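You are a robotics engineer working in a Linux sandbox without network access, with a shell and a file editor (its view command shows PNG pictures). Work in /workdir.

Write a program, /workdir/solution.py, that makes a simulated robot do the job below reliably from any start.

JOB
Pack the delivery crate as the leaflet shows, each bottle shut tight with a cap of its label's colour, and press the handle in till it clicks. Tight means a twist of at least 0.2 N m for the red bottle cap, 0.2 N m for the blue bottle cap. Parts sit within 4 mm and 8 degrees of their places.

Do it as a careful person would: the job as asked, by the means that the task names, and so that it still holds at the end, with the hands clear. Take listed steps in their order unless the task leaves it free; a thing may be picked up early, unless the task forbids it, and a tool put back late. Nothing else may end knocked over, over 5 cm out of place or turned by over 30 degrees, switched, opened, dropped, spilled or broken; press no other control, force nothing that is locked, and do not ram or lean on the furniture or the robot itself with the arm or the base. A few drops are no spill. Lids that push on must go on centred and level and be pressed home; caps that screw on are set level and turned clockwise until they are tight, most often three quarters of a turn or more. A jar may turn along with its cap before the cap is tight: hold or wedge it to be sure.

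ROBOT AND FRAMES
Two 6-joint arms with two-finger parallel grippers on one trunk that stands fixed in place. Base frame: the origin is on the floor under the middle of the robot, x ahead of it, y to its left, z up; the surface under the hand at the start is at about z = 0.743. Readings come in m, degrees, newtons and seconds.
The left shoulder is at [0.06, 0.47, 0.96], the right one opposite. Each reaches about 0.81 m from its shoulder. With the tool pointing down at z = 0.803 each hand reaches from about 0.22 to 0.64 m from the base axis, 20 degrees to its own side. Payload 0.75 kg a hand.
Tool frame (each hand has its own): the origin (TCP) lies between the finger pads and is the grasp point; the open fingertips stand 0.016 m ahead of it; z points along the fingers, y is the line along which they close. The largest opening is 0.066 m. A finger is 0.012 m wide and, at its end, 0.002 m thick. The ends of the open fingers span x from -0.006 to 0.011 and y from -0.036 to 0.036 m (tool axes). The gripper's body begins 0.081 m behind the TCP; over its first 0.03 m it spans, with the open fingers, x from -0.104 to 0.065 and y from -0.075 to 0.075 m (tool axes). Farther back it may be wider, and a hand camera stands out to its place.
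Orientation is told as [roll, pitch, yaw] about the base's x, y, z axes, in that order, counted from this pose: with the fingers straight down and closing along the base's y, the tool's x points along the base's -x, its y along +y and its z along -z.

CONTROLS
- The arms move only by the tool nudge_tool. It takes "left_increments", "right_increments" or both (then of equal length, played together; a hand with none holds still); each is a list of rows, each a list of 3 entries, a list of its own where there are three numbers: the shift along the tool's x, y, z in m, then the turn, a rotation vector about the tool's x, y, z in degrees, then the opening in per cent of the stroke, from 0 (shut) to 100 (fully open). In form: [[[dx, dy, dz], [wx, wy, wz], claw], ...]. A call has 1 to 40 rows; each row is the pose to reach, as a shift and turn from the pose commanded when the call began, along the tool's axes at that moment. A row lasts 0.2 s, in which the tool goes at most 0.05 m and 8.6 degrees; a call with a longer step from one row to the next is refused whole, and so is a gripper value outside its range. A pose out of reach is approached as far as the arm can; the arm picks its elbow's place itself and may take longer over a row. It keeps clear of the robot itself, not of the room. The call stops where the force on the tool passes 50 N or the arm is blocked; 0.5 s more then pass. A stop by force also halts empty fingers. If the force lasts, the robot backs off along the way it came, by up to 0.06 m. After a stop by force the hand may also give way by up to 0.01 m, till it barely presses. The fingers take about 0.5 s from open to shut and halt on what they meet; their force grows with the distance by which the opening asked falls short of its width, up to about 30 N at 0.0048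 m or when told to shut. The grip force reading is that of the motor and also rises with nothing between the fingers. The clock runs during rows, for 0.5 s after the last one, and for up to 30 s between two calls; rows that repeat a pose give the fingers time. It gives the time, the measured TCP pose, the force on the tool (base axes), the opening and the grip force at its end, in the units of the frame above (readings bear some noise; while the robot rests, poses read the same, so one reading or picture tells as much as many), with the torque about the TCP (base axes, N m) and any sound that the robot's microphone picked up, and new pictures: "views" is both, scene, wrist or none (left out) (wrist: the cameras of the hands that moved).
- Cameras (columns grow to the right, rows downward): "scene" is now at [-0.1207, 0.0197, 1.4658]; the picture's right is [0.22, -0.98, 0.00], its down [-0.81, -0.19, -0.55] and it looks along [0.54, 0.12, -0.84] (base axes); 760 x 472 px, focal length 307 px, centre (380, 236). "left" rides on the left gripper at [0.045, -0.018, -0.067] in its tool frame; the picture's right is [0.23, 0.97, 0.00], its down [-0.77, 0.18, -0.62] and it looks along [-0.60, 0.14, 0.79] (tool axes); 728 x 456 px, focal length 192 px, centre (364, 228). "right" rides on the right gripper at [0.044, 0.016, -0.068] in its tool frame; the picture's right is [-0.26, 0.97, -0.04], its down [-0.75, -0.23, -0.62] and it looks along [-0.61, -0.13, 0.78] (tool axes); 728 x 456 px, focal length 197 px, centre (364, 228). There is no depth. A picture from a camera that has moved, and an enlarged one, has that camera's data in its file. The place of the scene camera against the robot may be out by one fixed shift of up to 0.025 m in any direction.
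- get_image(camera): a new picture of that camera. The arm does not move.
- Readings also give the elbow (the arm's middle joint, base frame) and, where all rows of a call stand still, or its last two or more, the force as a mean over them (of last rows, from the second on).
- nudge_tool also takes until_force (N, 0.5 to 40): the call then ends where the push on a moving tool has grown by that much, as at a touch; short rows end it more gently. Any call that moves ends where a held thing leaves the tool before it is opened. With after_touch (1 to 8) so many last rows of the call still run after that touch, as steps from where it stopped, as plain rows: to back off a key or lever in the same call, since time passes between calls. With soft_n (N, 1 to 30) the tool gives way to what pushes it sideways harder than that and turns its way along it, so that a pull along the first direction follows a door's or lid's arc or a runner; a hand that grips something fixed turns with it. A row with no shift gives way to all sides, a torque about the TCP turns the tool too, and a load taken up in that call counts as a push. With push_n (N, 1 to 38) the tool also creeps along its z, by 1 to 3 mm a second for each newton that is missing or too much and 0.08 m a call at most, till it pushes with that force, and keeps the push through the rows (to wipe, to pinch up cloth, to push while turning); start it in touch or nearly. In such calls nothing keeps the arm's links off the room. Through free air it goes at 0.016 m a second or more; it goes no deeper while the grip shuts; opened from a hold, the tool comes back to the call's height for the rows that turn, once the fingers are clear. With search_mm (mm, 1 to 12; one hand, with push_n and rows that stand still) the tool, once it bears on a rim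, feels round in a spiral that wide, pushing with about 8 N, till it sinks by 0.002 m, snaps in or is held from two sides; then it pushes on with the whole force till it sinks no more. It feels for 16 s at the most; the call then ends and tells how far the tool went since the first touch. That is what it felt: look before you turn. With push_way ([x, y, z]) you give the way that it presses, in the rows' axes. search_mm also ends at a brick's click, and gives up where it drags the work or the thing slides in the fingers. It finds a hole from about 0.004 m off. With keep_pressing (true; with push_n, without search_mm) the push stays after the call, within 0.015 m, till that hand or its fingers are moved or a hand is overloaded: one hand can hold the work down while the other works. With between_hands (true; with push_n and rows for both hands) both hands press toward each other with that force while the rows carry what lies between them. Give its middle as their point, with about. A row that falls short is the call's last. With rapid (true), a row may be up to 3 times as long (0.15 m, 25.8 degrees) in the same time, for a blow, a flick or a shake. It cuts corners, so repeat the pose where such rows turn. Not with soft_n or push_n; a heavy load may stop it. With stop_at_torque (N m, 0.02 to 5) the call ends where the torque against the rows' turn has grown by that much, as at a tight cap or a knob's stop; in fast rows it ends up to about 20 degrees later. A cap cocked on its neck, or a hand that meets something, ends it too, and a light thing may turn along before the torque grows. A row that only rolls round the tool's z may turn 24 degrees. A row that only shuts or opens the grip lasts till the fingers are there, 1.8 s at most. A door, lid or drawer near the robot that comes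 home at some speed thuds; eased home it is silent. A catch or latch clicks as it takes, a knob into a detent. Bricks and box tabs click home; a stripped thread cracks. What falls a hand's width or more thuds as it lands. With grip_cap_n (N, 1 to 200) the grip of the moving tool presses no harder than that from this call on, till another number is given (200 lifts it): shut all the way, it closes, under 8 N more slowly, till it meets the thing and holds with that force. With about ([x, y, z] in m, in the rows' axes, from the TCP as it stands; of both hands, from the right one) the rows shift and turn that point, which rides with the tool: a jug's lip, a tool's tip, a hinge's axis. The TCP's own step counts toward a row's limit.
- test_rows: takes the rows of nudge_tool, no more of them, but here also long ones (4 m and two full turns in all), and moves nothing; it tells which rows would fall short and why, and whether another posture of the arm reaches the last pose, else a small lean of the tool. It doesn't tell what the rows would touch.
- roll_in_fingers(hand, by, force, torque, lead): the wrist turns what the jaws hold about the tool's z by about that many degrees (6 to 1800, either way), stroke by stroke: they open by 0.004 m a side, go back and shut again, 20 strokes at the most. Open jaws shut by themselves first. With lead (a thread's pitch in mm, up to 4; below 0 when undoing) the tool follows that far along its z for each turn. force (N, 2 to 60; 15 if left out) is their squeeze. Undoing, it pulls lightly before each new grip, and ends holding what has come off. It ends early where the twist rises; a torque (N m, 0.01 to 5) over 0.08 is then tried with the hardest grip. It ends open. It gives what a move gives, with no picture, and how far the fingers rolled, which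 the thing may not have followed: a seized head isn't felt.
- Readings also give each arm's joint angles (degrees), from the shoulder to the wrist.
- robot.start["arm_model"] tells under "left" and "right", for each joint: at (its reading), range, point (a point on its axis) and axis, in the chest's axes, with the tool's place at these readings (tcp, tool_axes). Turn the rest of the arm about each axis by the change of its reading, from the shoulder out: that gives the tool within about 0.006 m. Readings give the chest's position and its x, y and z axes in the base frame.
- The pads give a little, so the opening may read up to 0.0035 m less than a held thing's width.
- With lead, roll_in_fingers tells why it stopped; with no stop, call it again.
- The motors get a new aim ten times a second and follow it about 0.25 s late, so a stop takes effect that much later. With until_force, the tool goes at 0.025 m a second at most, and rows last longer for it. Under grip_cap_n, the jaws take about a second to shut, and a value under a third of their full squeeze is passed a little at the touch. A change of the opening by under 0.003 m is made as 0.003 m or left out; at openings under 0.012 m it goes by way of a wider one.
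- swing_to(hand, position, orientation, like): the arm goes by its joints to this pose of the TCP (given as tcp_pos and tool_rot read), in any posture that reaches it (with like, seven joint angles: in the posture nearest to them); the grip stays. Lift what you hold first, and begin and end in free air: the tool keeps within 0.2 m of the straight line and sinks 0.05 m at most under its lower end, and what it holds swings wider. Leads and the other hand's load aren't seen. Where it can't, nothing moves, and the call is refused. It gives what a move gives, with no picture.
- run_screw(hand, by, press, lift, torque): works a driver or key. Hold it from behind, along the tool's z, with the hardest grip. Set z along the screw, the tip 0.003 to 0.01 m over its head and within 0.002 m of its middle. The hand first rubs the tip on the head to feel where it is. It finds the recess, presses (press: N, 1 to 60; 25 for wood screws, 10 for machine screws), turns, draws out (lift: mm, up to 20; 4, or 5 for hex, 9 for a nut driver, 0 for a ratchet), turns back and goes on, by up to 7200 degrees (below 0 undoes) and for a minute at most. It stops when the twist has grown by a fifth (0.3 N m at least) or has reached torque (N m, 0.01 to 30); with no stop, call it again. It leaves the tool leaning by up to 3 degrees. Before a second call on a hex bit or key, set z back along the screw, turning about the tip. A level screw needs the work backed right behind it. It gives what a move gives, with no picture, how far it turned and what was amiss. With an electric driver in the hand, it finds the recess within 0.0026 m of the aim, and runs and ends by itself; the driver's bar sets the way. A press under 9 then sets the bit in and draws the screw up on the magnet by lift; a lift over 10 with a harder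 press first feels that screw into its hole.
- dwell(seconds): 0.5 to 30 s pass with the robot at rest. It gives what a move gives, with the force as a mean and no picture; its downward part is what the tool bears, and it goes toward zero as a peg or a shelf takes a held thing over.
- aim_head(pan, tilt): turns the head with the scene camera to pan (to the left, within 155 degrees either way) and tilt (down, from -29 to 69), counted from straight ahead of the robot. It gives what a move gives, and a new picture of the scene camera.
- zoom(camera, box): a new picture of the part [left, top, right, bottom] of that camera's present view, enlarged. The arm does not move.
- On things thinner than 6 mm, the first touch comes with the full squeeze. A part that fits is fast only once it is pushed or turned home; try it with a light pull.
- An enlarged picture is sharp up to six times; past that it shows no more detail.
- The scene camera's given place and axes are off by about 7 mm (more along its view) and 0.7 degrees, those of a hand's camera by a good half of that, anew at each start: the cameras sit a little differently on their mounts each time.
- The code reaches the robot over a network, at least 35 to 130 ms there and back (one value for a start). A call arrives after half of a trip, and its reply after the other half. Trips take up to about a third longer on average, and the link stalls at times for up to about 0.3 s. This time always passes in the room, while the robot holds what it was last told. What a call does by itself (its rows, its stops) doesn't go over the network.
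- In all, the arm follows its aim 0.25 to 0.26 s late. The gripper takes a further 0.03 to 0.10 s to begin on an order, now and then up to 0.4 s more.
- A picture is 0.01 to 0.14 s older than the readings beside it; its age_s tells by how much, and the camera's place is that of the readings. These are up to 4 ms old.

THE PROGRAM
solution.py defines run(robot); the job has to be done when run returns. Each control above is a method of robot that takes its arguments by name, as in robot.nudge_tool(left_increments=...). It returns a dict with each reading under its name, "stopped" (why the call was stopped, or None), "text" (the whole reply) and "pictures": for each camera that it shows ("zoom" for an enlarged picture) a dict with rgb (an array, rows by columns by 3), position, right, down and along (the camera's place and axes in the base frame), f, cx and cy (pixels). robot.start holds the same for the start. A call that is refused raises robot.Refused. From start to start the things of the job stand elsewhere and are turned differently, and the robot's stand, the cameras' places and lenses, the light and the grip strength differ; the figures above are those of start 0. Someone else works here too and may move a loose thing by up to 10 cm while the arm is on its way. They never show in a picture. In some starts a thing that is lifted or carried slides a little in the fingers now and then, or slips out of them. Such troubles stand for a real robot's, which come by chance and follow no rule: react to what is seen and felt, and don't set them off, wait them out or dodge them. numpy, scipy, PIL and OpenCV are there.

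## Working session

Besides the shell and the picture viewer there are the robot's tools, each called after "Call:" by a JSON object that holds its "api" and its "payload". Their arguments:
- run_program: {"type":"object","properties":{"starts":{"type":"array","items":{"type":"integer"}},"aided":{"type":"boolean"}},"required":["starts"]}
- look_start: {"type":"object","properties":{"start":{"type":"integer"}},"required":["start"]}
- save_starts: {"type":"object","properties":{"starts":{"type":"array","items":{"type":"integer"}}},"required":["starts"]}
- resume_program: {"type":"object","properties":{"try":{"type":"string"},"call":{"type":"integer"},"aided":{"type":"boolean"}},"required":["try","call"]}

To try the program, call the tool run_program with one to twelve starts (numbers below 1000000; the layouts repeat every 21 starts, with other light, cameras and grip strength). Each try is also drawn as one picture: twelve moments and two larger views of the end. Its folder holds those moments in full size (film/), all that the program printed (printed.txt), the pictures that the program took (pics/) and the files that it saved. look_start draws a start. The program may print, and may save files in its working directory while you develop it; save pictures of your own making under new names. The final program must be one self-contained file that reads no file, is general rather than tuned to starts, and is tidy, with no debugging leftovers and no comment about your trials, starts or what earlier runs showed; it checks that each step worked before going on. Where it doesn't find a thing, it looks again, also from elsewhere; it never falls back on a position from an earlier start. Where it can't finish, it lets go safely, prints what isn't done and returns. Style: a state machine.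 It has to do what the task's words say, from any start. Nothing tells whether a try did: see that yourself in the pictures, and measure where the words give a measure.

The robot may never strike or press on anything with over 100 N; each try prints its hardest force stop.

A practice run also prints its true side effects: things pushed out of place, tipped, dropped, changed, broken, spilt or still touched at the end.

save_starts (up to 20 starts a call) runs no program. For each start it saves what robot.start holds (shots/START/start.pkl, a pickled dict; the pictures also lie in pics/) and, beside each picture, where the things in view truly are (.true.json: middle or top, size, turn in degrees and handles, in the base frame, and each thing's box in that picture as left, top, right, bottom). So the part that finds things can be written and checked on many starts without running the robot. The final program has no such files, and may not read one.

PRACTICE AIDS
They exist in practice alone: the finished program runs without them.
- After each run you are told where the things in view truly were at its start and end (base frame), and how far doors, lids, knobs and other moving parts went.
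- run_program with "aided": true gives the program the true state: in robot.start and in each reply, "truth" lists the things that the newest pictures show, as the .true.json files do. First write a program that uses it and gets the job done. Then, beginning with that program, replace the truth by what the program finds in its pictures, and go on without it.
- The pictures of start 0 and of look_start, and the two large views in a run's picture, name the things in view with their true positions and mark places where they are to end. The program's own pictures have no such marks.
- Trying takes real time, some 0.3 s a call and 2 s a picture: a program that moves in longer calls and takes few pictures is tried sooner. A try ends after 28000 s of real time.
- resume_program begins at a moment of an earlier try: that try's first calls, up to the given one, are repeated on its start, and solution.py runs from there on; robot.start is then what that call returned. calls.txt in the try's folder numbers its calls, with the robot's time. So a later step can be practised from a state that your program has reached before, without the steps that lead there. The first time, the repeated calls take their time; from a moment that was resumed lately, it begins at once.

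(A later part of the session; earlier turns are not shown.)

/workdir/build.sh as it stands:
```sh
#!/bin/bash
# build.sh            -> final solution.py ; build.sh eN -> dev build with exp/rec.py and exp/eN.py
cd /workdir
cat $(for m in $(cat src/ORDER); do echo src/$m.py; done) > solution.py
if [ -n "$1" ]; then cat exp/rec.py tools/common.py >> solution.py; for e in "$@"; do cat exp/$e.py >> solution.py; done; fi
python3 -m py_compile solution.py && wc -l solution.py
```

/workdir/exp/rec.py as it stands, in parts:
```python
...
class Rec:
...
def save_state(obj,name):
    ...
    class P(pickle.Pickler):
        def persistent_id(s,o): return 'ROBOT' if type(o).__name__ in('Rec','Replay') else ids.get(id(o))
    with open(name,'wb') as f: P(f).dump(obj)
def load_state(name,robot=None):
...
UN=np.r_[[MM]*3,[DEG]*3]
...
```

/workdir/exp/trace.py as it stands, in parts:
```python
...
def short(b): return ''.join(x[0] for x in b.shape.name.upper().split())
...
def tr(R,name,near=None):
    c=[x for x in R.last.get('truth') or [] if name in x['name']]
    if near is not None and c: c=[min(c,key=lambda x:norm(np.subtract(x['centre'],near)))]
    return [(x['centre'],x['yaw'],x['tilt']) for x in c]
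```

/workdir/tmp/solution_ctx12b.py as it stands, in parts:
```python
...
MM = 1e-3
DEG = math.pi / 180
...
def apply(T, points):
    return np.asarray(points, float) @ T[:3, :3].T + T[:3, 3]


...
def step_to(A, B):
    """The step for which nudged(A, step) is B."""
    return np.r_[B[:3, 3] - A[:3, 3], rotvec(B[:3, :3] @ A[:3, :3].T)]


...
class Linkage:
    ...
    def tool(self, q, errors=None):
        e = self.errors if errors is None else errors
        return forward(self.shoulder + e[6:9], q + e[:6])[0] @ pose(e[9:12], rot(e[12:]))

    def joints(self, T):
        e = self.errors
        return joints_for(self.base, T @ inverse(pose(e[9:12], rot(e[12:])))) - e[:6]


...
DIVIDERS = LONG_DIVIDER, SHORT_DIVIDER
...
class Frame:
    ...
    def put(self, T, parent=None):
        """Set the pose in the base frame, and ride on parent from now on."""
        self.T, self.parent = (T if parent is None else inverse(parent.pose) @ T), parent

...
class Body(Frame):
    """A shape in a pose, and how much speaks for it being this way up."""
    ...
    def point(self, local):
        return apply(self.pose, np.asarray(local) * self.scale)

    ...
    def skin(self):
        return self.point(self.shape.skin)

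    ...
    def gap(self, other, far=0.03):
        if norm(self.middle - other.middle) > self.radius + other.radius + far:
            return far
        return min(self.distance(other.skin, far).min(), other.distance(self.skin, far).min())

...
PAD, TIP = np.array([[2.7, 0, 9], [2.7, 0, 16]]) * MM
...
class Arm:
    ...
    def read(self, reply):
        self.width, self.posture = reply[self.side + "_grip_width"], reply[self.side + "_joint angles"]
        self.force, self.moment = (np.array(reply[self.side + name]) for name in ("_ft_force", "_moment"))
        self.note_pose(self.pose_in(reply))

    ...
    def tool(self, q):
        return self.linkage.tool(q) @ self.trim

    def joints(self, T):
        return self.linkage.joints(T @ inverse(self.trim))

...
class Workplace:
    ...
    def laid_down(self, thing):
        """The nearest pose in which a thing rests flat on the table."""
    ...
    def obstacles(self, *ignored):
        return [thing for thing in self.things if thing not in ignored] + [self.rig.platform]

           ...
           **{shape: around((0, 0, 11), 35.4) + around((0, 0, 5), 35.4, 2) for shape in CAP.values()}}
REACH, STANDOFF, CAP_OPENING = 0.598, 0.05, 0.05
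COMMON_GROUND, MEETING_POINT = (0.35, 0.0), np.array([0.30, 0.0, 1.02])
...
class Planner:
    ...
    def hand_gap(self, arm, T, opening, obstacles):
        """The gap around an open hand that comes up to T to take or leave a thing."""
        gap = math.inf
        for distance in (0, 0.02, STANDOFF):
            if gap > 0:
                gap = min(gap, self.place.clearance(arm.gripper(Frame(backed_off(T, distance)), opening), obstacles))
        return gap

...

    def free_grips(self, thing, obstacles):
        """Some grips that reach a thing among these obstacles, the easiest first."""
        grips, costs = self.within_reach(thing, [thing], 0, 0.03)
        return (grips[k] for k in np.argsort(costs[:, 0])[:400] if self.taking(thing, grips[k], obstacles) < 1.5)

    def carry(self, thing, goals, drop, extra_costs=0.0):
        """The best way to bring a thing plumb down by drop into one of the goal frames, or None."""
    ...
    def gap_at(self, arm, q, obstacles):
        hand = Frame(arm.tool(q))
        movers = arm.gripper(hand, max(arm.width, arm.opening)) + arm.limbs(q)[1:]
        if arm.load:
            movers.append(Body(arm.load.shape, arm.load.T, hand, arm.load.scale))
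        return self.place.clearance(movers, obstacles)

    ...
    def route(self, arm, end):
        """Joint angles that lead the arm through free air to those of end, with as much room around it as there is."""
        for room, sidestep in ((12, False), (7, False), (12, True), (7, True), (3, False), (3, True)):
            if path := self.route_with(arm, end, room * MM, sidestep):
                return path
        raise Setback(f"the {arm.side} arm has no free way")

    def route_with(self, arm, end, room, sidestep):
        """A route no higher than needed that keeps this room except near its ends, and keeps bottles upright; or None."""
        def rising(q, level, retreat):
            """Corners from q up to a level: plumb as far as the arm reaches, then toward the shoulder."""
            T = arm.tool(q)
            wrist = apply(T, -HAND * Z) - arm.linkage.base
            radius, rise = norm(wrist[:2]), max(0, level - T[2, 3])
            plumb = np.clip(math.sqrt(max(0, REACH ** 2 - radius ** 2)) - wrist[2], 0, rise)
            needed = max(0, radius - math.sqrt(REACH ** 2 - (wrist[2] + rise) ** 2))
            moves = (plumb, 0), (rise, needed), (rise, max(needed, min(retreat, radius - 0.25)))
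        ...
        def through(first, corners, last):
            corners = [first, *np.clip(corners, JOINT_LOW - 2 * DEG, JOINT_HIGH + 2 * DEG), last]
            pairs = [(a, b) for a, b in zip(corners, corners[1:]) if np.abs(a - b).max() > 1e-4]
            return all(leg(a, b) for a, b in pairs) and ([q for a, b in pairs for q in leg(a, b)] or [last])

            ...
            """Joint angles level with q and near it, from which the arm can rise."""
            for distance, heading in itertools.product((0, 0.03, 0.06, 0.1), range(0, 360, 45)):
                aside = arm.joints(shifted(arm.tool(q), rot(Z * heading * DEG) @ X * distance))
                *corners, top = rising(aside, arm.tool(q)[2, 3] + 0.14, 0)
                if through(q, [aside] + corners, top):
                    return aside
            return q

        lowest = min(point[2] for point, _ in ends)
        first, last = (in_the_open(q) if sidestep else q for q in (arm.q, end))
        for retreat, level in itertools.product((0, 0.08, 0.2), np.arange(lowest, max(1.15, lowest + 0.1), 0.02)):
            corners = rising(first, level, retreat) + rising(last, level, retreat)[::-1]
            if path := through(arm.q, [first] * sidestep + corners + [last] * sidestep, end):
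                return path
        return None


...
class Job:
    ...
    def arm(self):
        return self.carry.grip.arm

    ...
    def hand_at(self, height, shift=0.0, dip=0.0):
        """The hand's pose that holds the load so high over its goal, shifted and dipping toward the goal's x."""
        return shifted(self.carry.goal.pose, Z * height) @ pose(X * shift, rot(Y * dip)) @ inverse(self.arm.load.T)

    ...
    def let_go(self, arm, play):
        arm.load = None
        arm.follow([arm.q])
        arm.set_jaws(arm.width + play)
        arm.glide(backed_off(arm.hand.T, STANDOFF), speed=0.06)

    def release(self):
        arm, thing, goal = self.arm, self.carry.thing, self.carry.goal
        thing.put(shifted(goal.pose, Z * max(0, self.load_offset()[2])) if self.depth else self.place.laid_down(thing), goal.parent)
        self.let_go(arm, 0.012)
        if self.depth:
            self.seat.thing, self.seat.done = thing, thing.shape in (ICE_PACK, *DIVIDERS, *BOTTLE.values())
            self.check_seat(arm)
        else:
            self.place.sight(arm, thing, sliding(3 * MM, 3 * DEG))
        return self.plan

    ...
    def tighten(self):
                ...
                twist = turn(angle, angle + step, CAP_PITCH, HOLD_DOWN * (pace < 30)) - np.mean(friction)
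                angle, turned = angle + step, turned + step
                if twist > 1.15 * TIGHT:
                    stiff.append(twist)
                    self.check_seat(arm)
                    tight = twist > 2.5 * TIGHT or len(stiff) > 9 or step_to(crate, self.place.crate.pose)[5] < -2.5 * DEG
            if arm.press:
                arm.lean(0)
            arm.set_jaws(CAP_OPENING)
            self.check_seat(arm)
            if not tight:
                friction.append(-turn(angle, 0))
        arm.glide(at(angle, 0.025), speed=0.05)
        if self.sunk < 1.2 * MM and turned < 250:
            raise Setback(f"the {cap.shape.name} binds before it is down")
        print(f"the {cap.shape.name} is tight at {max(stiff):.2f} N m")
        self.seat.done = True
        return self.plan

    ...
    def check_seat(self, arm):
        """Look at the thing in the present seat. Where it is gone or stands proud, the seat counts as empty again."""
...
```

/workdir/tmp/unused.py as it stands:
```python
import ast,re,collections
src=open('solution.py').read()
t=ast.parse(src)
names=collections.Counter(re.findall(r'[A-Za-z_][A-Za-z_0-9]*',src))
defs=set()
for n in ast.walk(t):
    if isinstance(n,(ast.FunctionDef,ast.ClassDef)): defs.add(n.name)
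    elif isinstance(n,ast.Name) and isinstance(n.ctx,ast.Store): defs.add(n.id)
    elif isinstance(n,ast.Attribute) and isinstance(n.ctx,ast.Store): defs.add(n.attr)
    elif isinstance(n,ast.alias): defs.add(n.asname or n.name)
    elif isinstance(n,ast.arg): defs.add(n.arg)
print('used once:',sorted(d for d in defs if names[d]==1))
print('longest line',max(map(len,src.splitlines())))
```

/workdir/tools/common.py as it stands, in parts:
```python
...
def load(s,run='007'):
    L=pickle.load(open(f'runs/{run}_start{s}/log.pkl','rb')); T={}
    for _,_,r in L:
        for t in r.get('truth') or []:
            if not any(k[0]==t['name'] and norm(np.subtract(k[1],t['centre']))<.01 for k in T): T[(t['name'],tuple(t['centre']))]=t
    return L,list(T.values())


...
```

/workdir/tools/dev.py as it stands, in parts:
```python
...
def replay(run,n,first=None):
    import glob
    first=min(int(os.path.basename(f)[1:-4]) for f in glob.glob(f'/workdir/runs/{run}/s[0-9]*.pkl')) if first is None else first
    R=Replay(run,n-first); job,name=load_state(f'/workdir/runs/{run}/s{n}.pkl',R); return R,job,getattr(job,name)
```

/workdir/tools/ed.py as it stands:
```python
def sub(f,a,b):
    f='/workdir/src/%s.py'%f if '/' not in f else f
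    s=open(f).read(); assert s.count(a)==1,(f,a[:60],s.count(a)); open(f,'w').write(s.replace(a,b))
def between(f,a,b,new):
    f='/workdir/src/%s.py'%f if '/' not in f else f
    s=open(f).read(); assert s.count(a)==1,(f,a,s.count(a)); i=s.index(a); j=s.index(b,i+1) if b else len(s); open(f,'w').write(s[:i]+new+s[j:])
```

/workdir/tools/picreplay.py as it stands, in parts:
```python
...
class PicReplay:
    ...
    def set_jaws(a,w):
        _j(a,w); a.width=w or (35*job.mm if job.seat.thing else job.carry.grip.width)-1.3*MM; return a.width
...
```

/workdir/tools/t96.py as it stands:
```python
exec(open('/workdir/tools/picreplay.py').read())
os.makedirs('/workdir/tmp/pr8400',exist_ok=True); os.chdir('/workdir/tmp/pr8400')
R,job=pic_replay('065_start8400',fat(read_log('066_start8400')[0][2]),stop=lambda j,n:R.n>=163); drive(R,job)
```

```bash
cd /workdir && export OMP_NUM_THREADS=1 && cat > tools/t97.py <<'E'
exec(open('/workdir/tools/dev.py').read())
job,_=load_state('/workdir/tmp/pr8400/s158.pkl'); a=job.arm; p=job.planner; w=job.place
later,_=load_state('/workdir/tmp/pr8400/s171.pkl')
path=p.route(a,a.joints(job.hand_at(job.hover))); ob=w.obstacles(a.load)
print('grip',apply(job.carry.grip.T,PAD)/MM,'crate',w.crate.middle/MM,'top',w.crate.skin[:,2].max()/MM, 'load change',step_to(a.load.T,later.arm.load.T)/UN)
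for q in [a.q]+path:
    b=Body(a.load.shape,a.tool(q)@a.load.T,None,a.load.scale); c=Body(a.load.shape,a.tool(q)@later.arm.load.T,None,a.load.scale)
    print((q/DEG).round(),(a.tool(q)[:3,3]/MM).round(),'gap %.0f'%(p.gap_at(a,q,ob)/MM),'low %.0f'%(b.skin[:,2].min()/MM),'crate gap %.0f; turned: low %.0f gap %.0f'%(b.gap(w.crate,.1)/MM,c.skin[:,2].min()/MM,c.gap(w.crate,.1)/MM))
E
python3 tools/t97.py; grep -h "SD\[" runs/*/trace.txt | awk '{for(i=1;i<=NF;i++) if($i ~ /^SD\[/){v=$(i+4)+0; if(v>6||v<-6) print v}}' | sort -n | tr '\n' ' '; echo; grep -h "APPROACH.* SD " runs/*/trace.txt | wc -l
```

```text
-8.8 -7.7 -7.1 -6.5 14 
196Traceback (most recent call last):
  File "/workdir/tools/t97.py", line 2, in <module>
    job,_=load_state('/workdir/tmp/pr8400/s158.pkl'); a=job.arm; p=job.planner; w=job.place
          ~~~~~~~~~~^^^^^^^^^^^^^^^^^^^^^^^^^^^^^^^^
  File "<string>", line 38, in load_state
  File "<string>", line 37, in persistent_load
KeyError: 'PicReplay'
```

```bash
cd /workdir && export OMP_NUM_THREADS=1 && sed -i "s/in('Rec','Replay')/in('Rec','Replay','PicReplay')/" exp/rec.py && rm -rf tmp/pr8400 && python3 tools/t96.py >/dev/null; ls tmp/pr8400 | tr '\n' ' '; python3 tools/t97.py
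```

```text
s0.pkl s100.pkl s106.pkl s113.pkl s114.pkl s125.pkl s134.pkl s141.pkl s145.pkl s151.pkl s158.pkl s159.pkl s171.pkl s52.pkl s56.pkl s62.pkl s69.pkl s70.pkl s81.pkl s90.pkl s97.pkl grip [24.58  0.   35.85] crate [477.79  55.8  777.68] top 810.5619983155046 load change [23.35 -0.   20.    0.   28.63 -0.  ]
[-31.  10. 129. -17.  38.  83.] [314. 272. 821.] gap 11 low 775 crate gap 99; turned: low 721 gap 99
[-31.   6. 127. -16.  44.  80.] [314. 272. 851.] gap 20 low 805 crate gap 99; turned: low 751 gap 99
[-31.   2. 125. -14.  50.  79.] [314. 272. 881.] gap 20 low 835 crate gap 99; turned: low 781 gap 99
[-31.   2. 125. -14.  50.  79.] [314. 272. 881.] gap 20 low 835 crate gap 99; turned: low 781 gap 99
[-31.   2. 124. -14.  50.  76.] [318. 268. 881.] gap 20 low 835 crate gap 94; turned: low 781 gap 94
[-32.   4. 121. -14.  50.  69.] [329. 256. 881.] gap 20 low 835 crate gap 79; turned: low 781 gap 79
[-33.   7. 119. -13.  49.  62.] [341. 245. 881.] gap 20 low 836 crate gap 59; turned: low 781 gap 59
[-34.   9. 116. -12.  49.  55.] [352. 233. 881.] gap 20 low 836 crate gap 37; turned: low 781 gap 37
[-35.  11. 113. -11.  49.  47.] [363. 221. 881.] gap 20 low 836 crate gap 25; turned: low 781 gap 20
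[-36.  13. 110. -10.  49.  40.] [374. 210. 881.] gap 20 low 836 crate gap 25; turned: low 781 gap 5
[-37.  15. 106.  -8.  50.  32.] [384. 198. 881.] gap 20 low 836 crate gap 25; turned: low 781 gap -4
[-38.  17. 103.  -7.  50.  25.] [393. 187. 881.] gap 20 low 836 crate gap 25; turned: low 781 gap -4
[-39.  19. 100.  -5.  51.  17.] [402. 175. 881.] gap 20 low 836 crate gap 25; turned: low 781 gap -3
[-40.  21.  96.  -4.  52.  10.] [411. 164. 881.] gap 20 low 836 crate gap 25; turned: low 781 gap -3
[-40.  24.  93.  -2.  53.   2.] [419. 153. 881.] gap 20 low 836 crate gap 25; turned: low 782 gap -3
[-41.  26.  89.  -1.  55.  -5.] [426. 142. 881.] gap 20 low 836 crate gap 25; turned: low 782 gap -2
[-42.  28.  85.   0.  57. -13.] [432. 131. 881.] gap 20 low 836 crate gap 25; turned: low 782 gap 3
[-43.  30.  81.   2.  59. -20.] [438. 119. 881.] gap 20 low 836 crate gap 25; turned: low 782 gap 9
[-44.  33.  77.   3.  61. -27.] [443. 108. 881.] gap 20 low 836 crate gap 25; turned: low 782 gap 11
[-45.  36.  72.   4.  64. -34.] [448.  97. 881.] gap 20 low 836 crate gap 25; turned: low 782 gap 12
[-46.  38.  67.   5.  67. -41.] [451.  85. 881.] gap 20 low 836 crate gap 25; turned: low 782 gap 8
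[-47.  41.  62.   5.  70. -47.] [454.  74. 881.] gap 20 low 836 crate gap 25; turned: low 782 gap 6
[-47.  41.  62.   5.  70. -47.] [454.  74. 881.] gap 20 low 836 crate gap 25; turned: low 782 gap 6
[-47.  42.  62.   5.  69. -47.] [454.  74. 874.] gap 18 low 828 crate gap 18; turned: low 774 gap 4
[-47.  42.  62.   5.  69. -47.] [454.  74. 874.] gap 18 low 828 crate gap 18; turned: low 774 gap 4
```

Call:
{"api": "resume_program", "payload": {"try": "065_start8416", "call": 991, "aided": true}}

```text
start 8416: the program ran to its end; ended at 1121 s after 20 calls; force stops 0; side effects: none; picture: runs/067_start8416/film.png
truly, at the start (base frame, m): long divider middle [0.366, 0.328, 0.759], turned 82.0 degrees; short divider middle [0.312, 0.342, 0.765], turned 75.0 degrees; ice pack middle [0.53, 0.37, 0.781], turned -148.0 degrees; short divider middle [0.276, 0.352, 0.765], turned 75.0 degrees; ice pack middle [0.637, -0.189, 0.781], turned 33.0 degrees; black coffee bottle middle [0.431, 0.326, 0.8], turned -56.0 degrees; black coffee bottle middle [0.29, 0.076, 0.8], turned -90.0 degrees; milk coffee bottle middle [0.513, 0.489, 0.8], turned 2.0 degrees; milk coffee bottle middle [0.562, 0.187, 0.8], turned -110.0 degrees; red bottle cap middle [0.299, 0.212, 0.744], turned -68.0 degrees; red bottle cap middle [0.25, 0.159, 0.744], turned -160.0 degrees; blue bottle cap middle [0.283, 0.486, 0.744], turned 68.0 degrees; blue bottle cap middle [0.513, -0.242, 0.744], turned -13.0 degrees; carrying handle middle [0.401, -0.139, 0.745], turned -90.0 degrees; delivery crate middle [0.44, 0.157, 0.767], turned -80.0 degrees; slotted stand middle [0.312, 0.342, 0.745], turned -105.0 degrees
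truly, at the end (base frame, m): long divider middle [0.44, 0.158, 0.769], turned -81.0 degrees; short divider middle [0.443, 0.143, 0.769], turned -171.0 degrees; ice pack middle [0.469, 0.162, 0.79], turned -81.0 degrees; short divider middle [0.438, 0.173, 0.769], turned -171.0 degrees; ice pack middle [0.412, 0.153, 0.79], turned 99.0 degrees; black coffee bottle middle [0.462, 0.207, 0.81], turned 7.0 degrees; black coffee bottle middle [0.405, 0.196, 0.81], turned 9.0 degrees; milk coffee bottle middle [0.476, 0.119, 0.81], turned -82.0 degrees; milk coffee bottle middle [0.418, 0.109, 0.81], turned -83.0 degrees; red bottle cap middle [0.462, 0.207, 0.869], turned 159.0 degrees; red bottle cap middle [0.405, 0.196, 0.873], turned 178.0 degrees; blue bottle cap middle [0.476, 0.119, 0.869], turned -3.0 degrees; blue bottle cap middle [0.418, 0.109, 0.869], turned -71.0 degrees; carrying handle middle [0.401, -0.139, 0.745], turned -90.0 degrees; delivery crate middle [0.44, 0.158, 0.767], turned -81.0 degrees; slotted stand middle [0.309, 0.343, 0.745], turned -104.0 degrees
[37.3, 23.7, 0.0, 91.4, 0.8, 67.0, -13.5]
start [407.9 201.9 883.7] [-1.2, 1.9, -50.4] w 0.0316 g 32.8 F [0.4, -0.5, 1.7] None [([405.0, 198.0, 873.0], 178.0, 1), ([404.0, 198.0, 810.0], 10.0, 1), ([440.0, 158.0, 767.0], -81.0, 0)]
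open [407.9 201.9 883.8] [-1.2, 1.9, -50.4] w 0.0437 g 0.1 F [0.6, 0.9, -1.8] None [([401.0, 195.0, 874.0], 178.0, 2), ([403.0, 196.0, 811.0], 9.0, 2), ([440.0, 158.0, 767.0], -81.0, 0)]
back [405.8 203.5 885.4] [-1.4, 2.8, -50.5] w 0.0437 g 0.0 F [-0.8, 0.7, -4.0] None [([399.0, 197.0, 875.0], 178.0, 3), ([403.0, 197.0, 812.0], 9.0, 3), ([440.0, 158.0, 767.0], -81.0, 0)]
back [406.4 203.1 892.3] [-1.5, 3.0, -50.5] w 0.0437 g 0.0 F [-0.4, 0.6, -1.9] None [([405.0, 196.0, 873.0], 178.0, 0), ([405.0, 196.0, 810.0], 9.0, 0), ([440.0, 158.0, 767.0], -81.0, 0)]
back [406.4 202.8 900.4] [-1.5, 3.1, -50.5] w 0.0437 g 0.1 F [0.2, 0.3, -1.8] None [([405.0, 196.0, 873.0], 178.0, 0), ([405.0, 196.0, 810.0], 9.0, 0), ([440.0, 158.0, 767.0], -81.0, 0)]
back [406.8 202.9 908.6] [-1.5, 3.0, -50.5] w 0.0437 g 0.2 F [-0.4, 0.0, -1.2] None [([405.0, 196.0, 873.0], 178.0, 0), ([405.0, 196.0, 810.0], 9.0, 0), ([440.0, 158.0, 767.0], -81.0, 0)]
wide [406.6 202.7 909.3] [-1.5, 2.9, -50.5] w 0.0655 g 0.0 F [0.3, -0.4, -2.1] None [([405.0, 196.0, 873.0], 178.0, 0), ([405.0, 196.0, 810.0], 9.0, 0), ([440.0, 158.0, 767.0], -81.0, 0)]
```

View /workdir/runs/057_start7366/film.png

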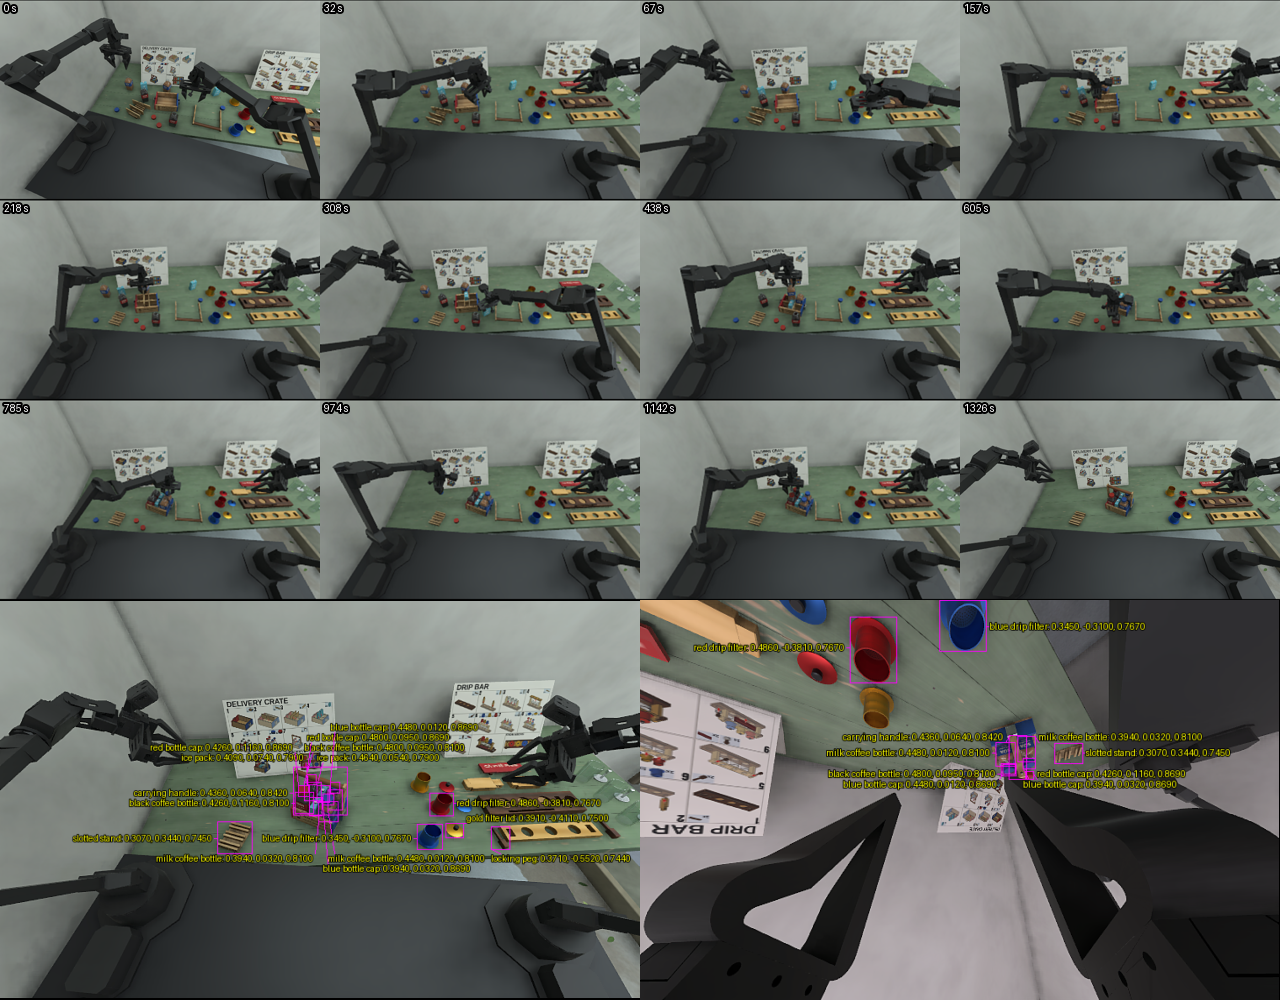

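```bash
cd /workdir; cat > exp/e26.py <<'E'
def run(robot):
    R=Rec(robot); n=int(open('/workdir/tmp/variant').read()); open('/workdir/tmp/variant','w').write(str(n+1)); w=robot.start['left_grip_width']
    def show(tag,r):
        R.get_image(camera='scene')
        print(tag,(np.array(r['left_tcp_pos'])*1000).round(1),'w',r['left_grip_width'],'F',r['left_ft_force'],
              [((np.array(c)*1000).round().astype(int).tolist(),y,t) for n,near in (('red bottle cap',(.4,.2,.87)),('crate',None)) for c,y,t in tr(R,n,near)])
    def go(tag,play,*rows): show(tag,R.nudge_tool(left_increments=[[[0,0,-z*MM],[0,0,a],min(100,100*(w+play*MM)/.066)] for z,a in rows]))
    up=[(10*k,0) for k in range(1,6)]
    if n==0: go('open12',12,(0,0),(0,0)); go('up',12,*up)
    if n==1: go('open20',20,(0,0),(0,0)); go('up',20,*up)
    if n==2:
        for play in (12,16,20,24,28,34): go('open%d'%play,play,(0,0),(0,0))
        go('up',34,*up)
E
echo 0 > tmp/variant; chmod 666 tmp/variant; ./build.sh trace e26
```

```text
2659 solution.py
```

Call:
{"api": "resume_program", "payload": {"try": "065_start8416", "call": 991, "aided": true}}

```text
start 8416: the program ran to its end; ended at 1117 s after 4 calls; force stops 0; side effects: crate red1 cap is still touched; picture: runs/068_start8416/film.png
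truly, at the start (base frame, m): long divider middle [0.366, 0.328, 0.759], turned 82.0 degrees; short divider middle [0.312, 0.342, 0.765], turned 75.0 degrees; ice pack middle [0.53, 0.37, 0.781], turned -148.0 degrees; short divider middle [0.276, 0.352, 0.765], turned 75.0 degrees; ice pack middle [0.637, -0.189, 0.781], turned 33.0 degrees; black coffee bottle middle [0.431, 0.326, 0.8], turned -56.0 degrees; black coffee bottle middle [0.29, 0.076, 0.8], turned -90.0 degrees; milk coffee bottle middle [0.513, 0.489, 0.8], turned 2.0 degrees; milk coffee bottle middle [0.562, 0.187, 0.8], turned -110.0 degrees; red bottle cap middle [0.299, 0.212, 0.744], turned -68.0 degrees; red bottle cap middle [0.25, 0.159, 0.744], turned -160.0 degrees; blue bottle cap middle [0.283, 0.486, 0.744], turned 68.0 degrees; blue bottle cap middle [0.513, -0.242, 0.744], turned -13.0 degrees; carrying handle middle [0.401, -0.139, 0.745], turned -90.0 degrees; delivery crate middle [0.44, 0.157, 0.767], turned -80.0 degrees; slotted stand middle [0.312, 0.342, 0.745], turned -105.0 degrees
truly, at the end (base frame, m): long divider middle [0.441, 0.158, 0.769], turned -81.0 degrees; short divider middle [0.443, 0.143, 0.769], turned -171.0 degrees; ice pack middle [0.469, 0.162, 0.79], turned -81.0 degrees; short divider middle [0.438, 0.173, 0.769], turned -171.0 degrees; ice pack middle [0.412, 0.153, 0.79], turned 99.0 degrees; black coffee bottle middle [0.462, 0.207, 0.81], turned 7.0 degrees; black coffee bottle middle [0.402, 0.196, 0.85], turned 9.0 degrees; milk coffee bottle middle [0.476, 0.119, 0.81], turned -82.0 degrees; milk coffee bottle middle [0.418, 0.109, 0.81], turned -83.0 degrees; red bottle cap middle [0.4, 0.196, 0.913], turned 178.0 degrees; blue bottle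 cap middle [0.476, 0.119, 0.869], turned -3.0 degrees; blue bottle cap middle [0.418, 0.109, 0.869], turned -71.0 degrees; carrying handle middle [0.401, -0.139, 0.745], turned -90.0 degrees; delivery crate middle [0.44, 0.158, 0.767], turned -81.0 degrees; slotted stand middle [0.309, 0.343, 0.745], turned -104.0 degrees; leaflet middle [0.725, 0.233, 0.87], turned -79.0 degrees
open12 [407.9 201.9 883.8] w 0.0437 F [-0.4, -0.1, -1.1] [([401, 195, 874], 178.0, 2), ([440, 158, 767], -81.0, 0)]
up [406.9 202.5 923.3] w 0.0437 F [0.1, -0.8, -3.2] [([400, 196, 913], 178.0, 2), ([440, 158, 767], -81.0, 0)]
```

```bash
cd /workdir && cat tmp/variant; echo 2 > tmp/variant
```

```text
1
```

Call:
{"api": "resume_program", "payload": {"try": "065_start8416", "call": 991, "aided": true}}

```text
start 8416: the program ran to its end; ended at 1123 s after 14 calls; force stops 0; side effects: none; picture: runs/069_start8416/film.png
truly, at the start (base frame, m): long divider middle [0.366, 0.328, 0.759], turned 82.0 degrees; short divider middle [0.312, 0.342, 0.765], turned 75.0 degrees; ice pack middle [0.53, 0.37, 0.781], turned -148.0 degrees; short divider middle [0.276, 0.352, 0.765], turned 75.0 degrees; ice pack middle [0.637, -0.189, 0.781], turned 33.0 degrees; black coffee bottle middle [0.431, 0.326, 0.8], turned -56.0 degrees; black coffee bottle middle [0.29, 0.076, 0.8], turned -90.0 degrees; milk coffee bottle middle [0.513, 0.489, 0.8], turned 2.0 degrees; milk coffee bottle middle [0.562, 0.187, 0.8], turned -110.0 degrees; red bottle cap middle [0.299, 0.212, 0.744], turned -68.0 degrees; red bottle cap middle [0.25, 0.159, 0.744], turned -160.0 degrees; blue bottle cap middle [0.283, 0.486, 0.744], turned 68.0 degrees; blue bottle cap middle [0.513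, -0.242, 0.744], turned -13.0 degrees; carrying handle middle [0.401, -0.139, 0.745], turned -90.0 degrees; delivery crate middle [0.44, 0.157, 0.767], turned -80.0 degrees; slotted stand middle [0.312, 0.342, 0.745], turned -105.0 degrees
truly, at the end (base frame, m): long divider middle [0.441, 0.158, 0.769], turned -81.0 degrees; short divider middle [0.443, 0.143, 0.769], turned -171.0 degrees; ice pack middle [0.469, 0.162, 0.79], turned -81.0 degrees; short divider middle [0.438, 0.173, 0.769], turned -171.0 degrees; ice pack middle [0.412, 0.153, 0.79], turned 99.0 degrees; black coffee bottle middle [0.462, 0.207, 0.81], turned 7.0 degrees; black coffee bottle middle [0.406, 0.197, 0.81], turned 9.0 degrees; milk coffee bottle middle [0.476, 0.119, 0.81], turned -82.0 degrees; milk coffee bottle middle [0.418, 0.109, 0.81], turned -83.0 degrees; red bottle cap middle [0.406, 0.197, 0.873], turned 178.0 degrees; blue bottle cap middle [0.476, 0.119, 0.869], turned -3.0 degrees; blue bottle cap middle [0.418, 0.109, 0.869], turned -71.0 degrees; carrying handle middle [0.401, -0.139, 0.745], turned -90.0 degrees; delivery crate middle [0.44, 0.158, 0.767], turned -81.0 degrees; slotted stand middle [0.309, 0.343, 0.745], turned -104.0 degrees; leaflet middle [0.725, 0.233, 0.87], turned -79.0 degrees
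open12 [407.9 201.9 883.8] w 0.0437 F [-0.4, -0.1, -1.1] [([401, 195, 874], 178.0, 2), ([440, 158, 767], -81.0, 0)]
open16 [407.9 201.9 883.8] w 0.0476 F [0.6, 0.5, -0.7] [([400, 194, 874], 178.0, 3), ([440, 158, 767], -81.0, 0)]
open20 [407.8 202.  883.8] w 0.0515 F [0.0, -0.2, 0.4] [([406, 197, 873], 178.0, 0), ([440, 158, 767], -81.0, 0)]
open24 [407.8 202.  883.8] w 0.0554 F [0.4, 0.2, -0.6] [([406, 197, 873], 178.0, 0), ([440, 158, 767], -81.0, 0)]
open28 [407.7 202.1 883.8] w 0.0597 F [0.1, -1.1, -0.8] [([406, 197, 873], 178.0, 0), ([440, 158, 767], -81.0, 0)]
open34 [407.6 202.1 883.8] w 0.0655 F [0.7, 0.1, 0.2] [([406, 197, 873], 178.0, 0), ([440, 158, 767], -81.0, 0)]
up [408.  201.9 925. ] w 0.0655 F [-0.7, -0.8, -2.3] [([406, 197, 873], 178.0, 0), ([440, 158, 767], -81.0, 0)]
```

```bash
cd /workdir && export OMP_NUM_THREADS=1 && PYTHONPATH=tools python3 - <<'E'
from ed import sub
sub('planner','''    def free_grips(self, thing, obstacles):''','''    def play(self, arm):
        """By how much a hand opens to let go: as far as there is room, since a thing may cling to a pad."""
        plays = (play for play in (0.026, 0.02) if self.hand_gap(arm, arm.hand.T, arm.width + play, self.place.obstacles()) > 3 * MM)
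        return next(plays, 0.012)

    def free_grips(self, thing, obstacles):''')
sub('planner','''        """A route no higher than needed that keeps this room except near its ends, and keeps bottles upright; or None."""''',
'''        """A low route that keeps this room except near its ends; or None. Bottles stay upright, and a divider's far end may droop."""''')
sub('planner','''        lowest = min(point[2] for point, _ in ends)
''','''        def over(level, retreat):
            corners = rising(first, level, retreat) + rising(last, level, retreat)[::-1]
            return through(arm.q, [first] * sidestep + corners + [last] * sidestep, end)

        lowest, may_droop = min(point[2] for point, _ in ends), arm.load and arm.load.shape in DIVIDERS
''')
sub('planner','''            corners = rising(first, level, retreat) + rising(last, level, retreat)[::-1]
            if path := through(arm.q, [first] * sidestep + corners + [last] * sidestep, end):
                return path
''','''            if path := over(level, retreat):
                return may_droop and over(max(level, arm.tool(end)[2, 3]) + DROOP, retreat) or path
''')
sub('planner','''REACH, STANDOFF, CAP_OPENING = 0.598, 0.05, 0.05''','''REACH, STANDOFF, CAP_OPENING, DROOP = 0.598, 0.05, 0.05, 0.06''')
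sub('job','''        self.let_go(arm, 0.012)
        if self.depth:''','''        self.let_go(arm, self.planner.play(arm))
        if self.depth:''')
sub('job','''            arm.set_jaws(CAP_OPENING)
            self.check_seat(arm)
''','''            arm.set_jaws(max(CAP_OPENING, arm.width + self.planner.play(arm)))
            self.check_seat(arm)
            arm.opening = CAP_OPENING
''')
E
cat > tools/t98.py <<'E'
# t98.py runs...: play chosen at each release; route heights of dividers
exec(open('/workdir/tools/dev.py').read())
import glob
for run in sys.argv[1:]:
    out=[]
    for n in sorted(int(os.path.basename(f)[1:-4]) for f in glob.glob(f'/workdir/runs/{run}/s[0-9]*.pkl')):
        job,name=load_state(f'/workdir/runs/{run}/s{n}.pkl')
        if name=='release':
            t,g=job.carry.thing,job.carry.goal; t.put(g.pose if job.depth else job.place.laid_down(t),g.parent); out.append('%s%s:%.0f'%(short(t),'' if job.depth else '_',job.planner.play(job.arm)/MM))
        if name=='bring' and job.carry.thing.shape in DIVIDERS:
            a=job.arm; path=job.planner.route(a,a.joints(job.hand_at(0 if job.carry.onward else job.hover))); z=[a.tool(q)[2,3] for q in path]; out.append('[+%.0f]'%((max(z)-z[-1])/MM))
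    print(run,*out)
E
python3 tools/t98.py $(ls runs | grep -E '^(064|053)_')
```

```text
053_start5251 [+60] LD:26 [+60] SD:26 [+60] SD:26 IP:26 IP:26 BB:26 BB:26 RB:26 RB:26 BC:26 BC:26 RC:26 RC:26 H:26
053_start5254 [+111] LD:26 [+91] SD:26 [+92] SD:20 IP:26 IP:26 BB:26 RB:26 BB:26 RB:26 BC:26 RC:26 BC:26 RC:26 H:26
053_start5256 [+65] LD:26 [+60] SD:26 [+60] SD:20 IP:26 IP:26 BB:26 BB:26 RB:26 RB:26 BC:26 BC:26 RC:26 RC:26 H:26
053_start5257 [+130] LD:26 [+91] SD:26 [+91] SD:20 IP:26 IP:26 RB:26 RB_:26 RB:26 BB:26 BB:26 RC:26 BC:26 RC:26 BC:26 H:26
053_start5261 [+69] LD:26 [+60] SD:26 [+60] SD:20 IP:26 IP:26 BB:26 RB:26 BB:26 RB:26 BC:26 RC:26 BC:26 RC:26 H:26
053_start5262 C_:26 C_:26 [+93] LD:26 [+94] SD:26 [+60] SD:20 IP:26 IP_:26 IP:26 BB:26 RB:26 BB:26 RB:26 BC:26 RC:26 BC:26 RC:26 H:26
053_start5263 [+72] LD:26 [+73] SD:26 [+60] SD:26 IP:26 IP:26 BB:26 BB:26 RB:26 RB:26 BC:26 BC:26 RC:26 RC:26 H:26
053_start5266 [+128] LD:26 [+60] SD:26 [+60] SD:20 IP:26 IP_:26 IP:26 BB:26 BB:26 RB:26 RB:26 BC:26 BC:26 RC:26 RC:26 H:26
064_start4218 [+60] LD:26 [+60] SD:26 [+60] SD:26 IP_:26 IP:26 IP:26 BB:26 BB:26 RB:26 RB:26 BC:26 BC:26 RC:26 RC:26 H:26
064_start5257 [+130] LD:26 [+90] SD:26 [+91] SD:20 IP:26 IP:26 RB:26 RB:26 BB:26 BB:26 RC:26 RC:20 BC_:12 BC:26 BC:26 H:26
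064_start6310 [+60] [+163] LD:26 [+67] SD:26 [+60] SD:26 IP:26 RB_:26 IP_:26 IP:26 RB:26 BB:26 BB:26 RB:26 RC:26 BC:26 BC:26 RC:26 H:26
064_start6317 [+128] LD:26 [+133] SD:26 [+108] SD:26 IP:26 IP_:26 IP_:26 IP_:26 IP_:26 IP_:26 IP_:26
064_start7350 [+67] LD:26 [+67] SD:26 [+60] SD:20 IP:26 IP:26 BB:26 BB:26 RB:26 RB:26 BC:26 BC:26 RC:26 RC:26 H:26
064_start7360 [+60] [+164] LD:26 [+68] SD:26 [+60] SD:26 IP:26 RB_:26 IP_:26 IP:26 RB:26 BB:26 BB:26 RB:26 RC:26 BC:26 BC:26 RC:26 H:26
064_start7363 [+73] LD:26 [+60] SD:26 [+60] SD:26 IP:26 IP:26 BB:26 BB:26 RB:26 RB:26 BC:26 BC:26 RC:26 RC:26 H:26
064_start7366 [+127] LD:26 [+60] SD:26 [+60] SD:20 IP:26 IP_:26 IP:26 BB:26 BB:26 RB:26 RB:26 BC:26 BC:26 RC:26 RC:26 H:26
```

```bash
cd /workdir && export OMP_NUM_THREADS=1 && sed -i 's/arm.width + play, self.place.obstacles()) > 3 \* MM)/arm.width + play, self.place.obstacles()) > 4 * MM)/' src/planner.py && python3 tools/t98.py $(ls runs | grep -E '^(064|053)_') | tr ' ' '\n' | grep : | sort | uniq -c | tr '\n' ' '; rm -rf runs/06[5-9]_*/pics; ./build.sh trace e11; cat tools/ev.sh
```

```text
     30 BB:26       1 BC:20      29 BC:26       1 BC_:12       2 C_:26      15 H:26      31 IP:26      12 IP_:26      16 LD:26      30 RB:26       3 RB_:26       1 RC:12       1 RC:20      28 RC:26       3 SD:12      12 SD:20      17 SD:26 2657 solution.py
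#!/bin/bash
# ev.sh run-prefix : important events
for d in $(ls -dv /workdir/runs/$1*); do echo "== ${d##*/}: $(grep '!!' $d/trace.txt | grep -v 'SETBACK the .* arm was stopped' | sed -E 's/^([-0-9]+ )*([0-9]+) !!/\2/; s/stopped in row ([0-9]+) \((.).* hand\): the (held thing left|arm was blocked).*/\3 r\1/; s/\.0//g; s/SETBACK the/SB/; s/ is not in sight/ unseen/' | tr '\n' '|' | tr -s ' ')"; done
```

```bash
cd /workdir && export OMP_NUM_THREADS=1 && ./build.sh && python3 tmp/unused.py && cp solution.py tmp/solution_ctx13a.py && md5sum solution.py
```

```text
2480 solution.py
used once: []
longest line 140
a2701113251b3221374c27dbb3000a0d  solution.py
```

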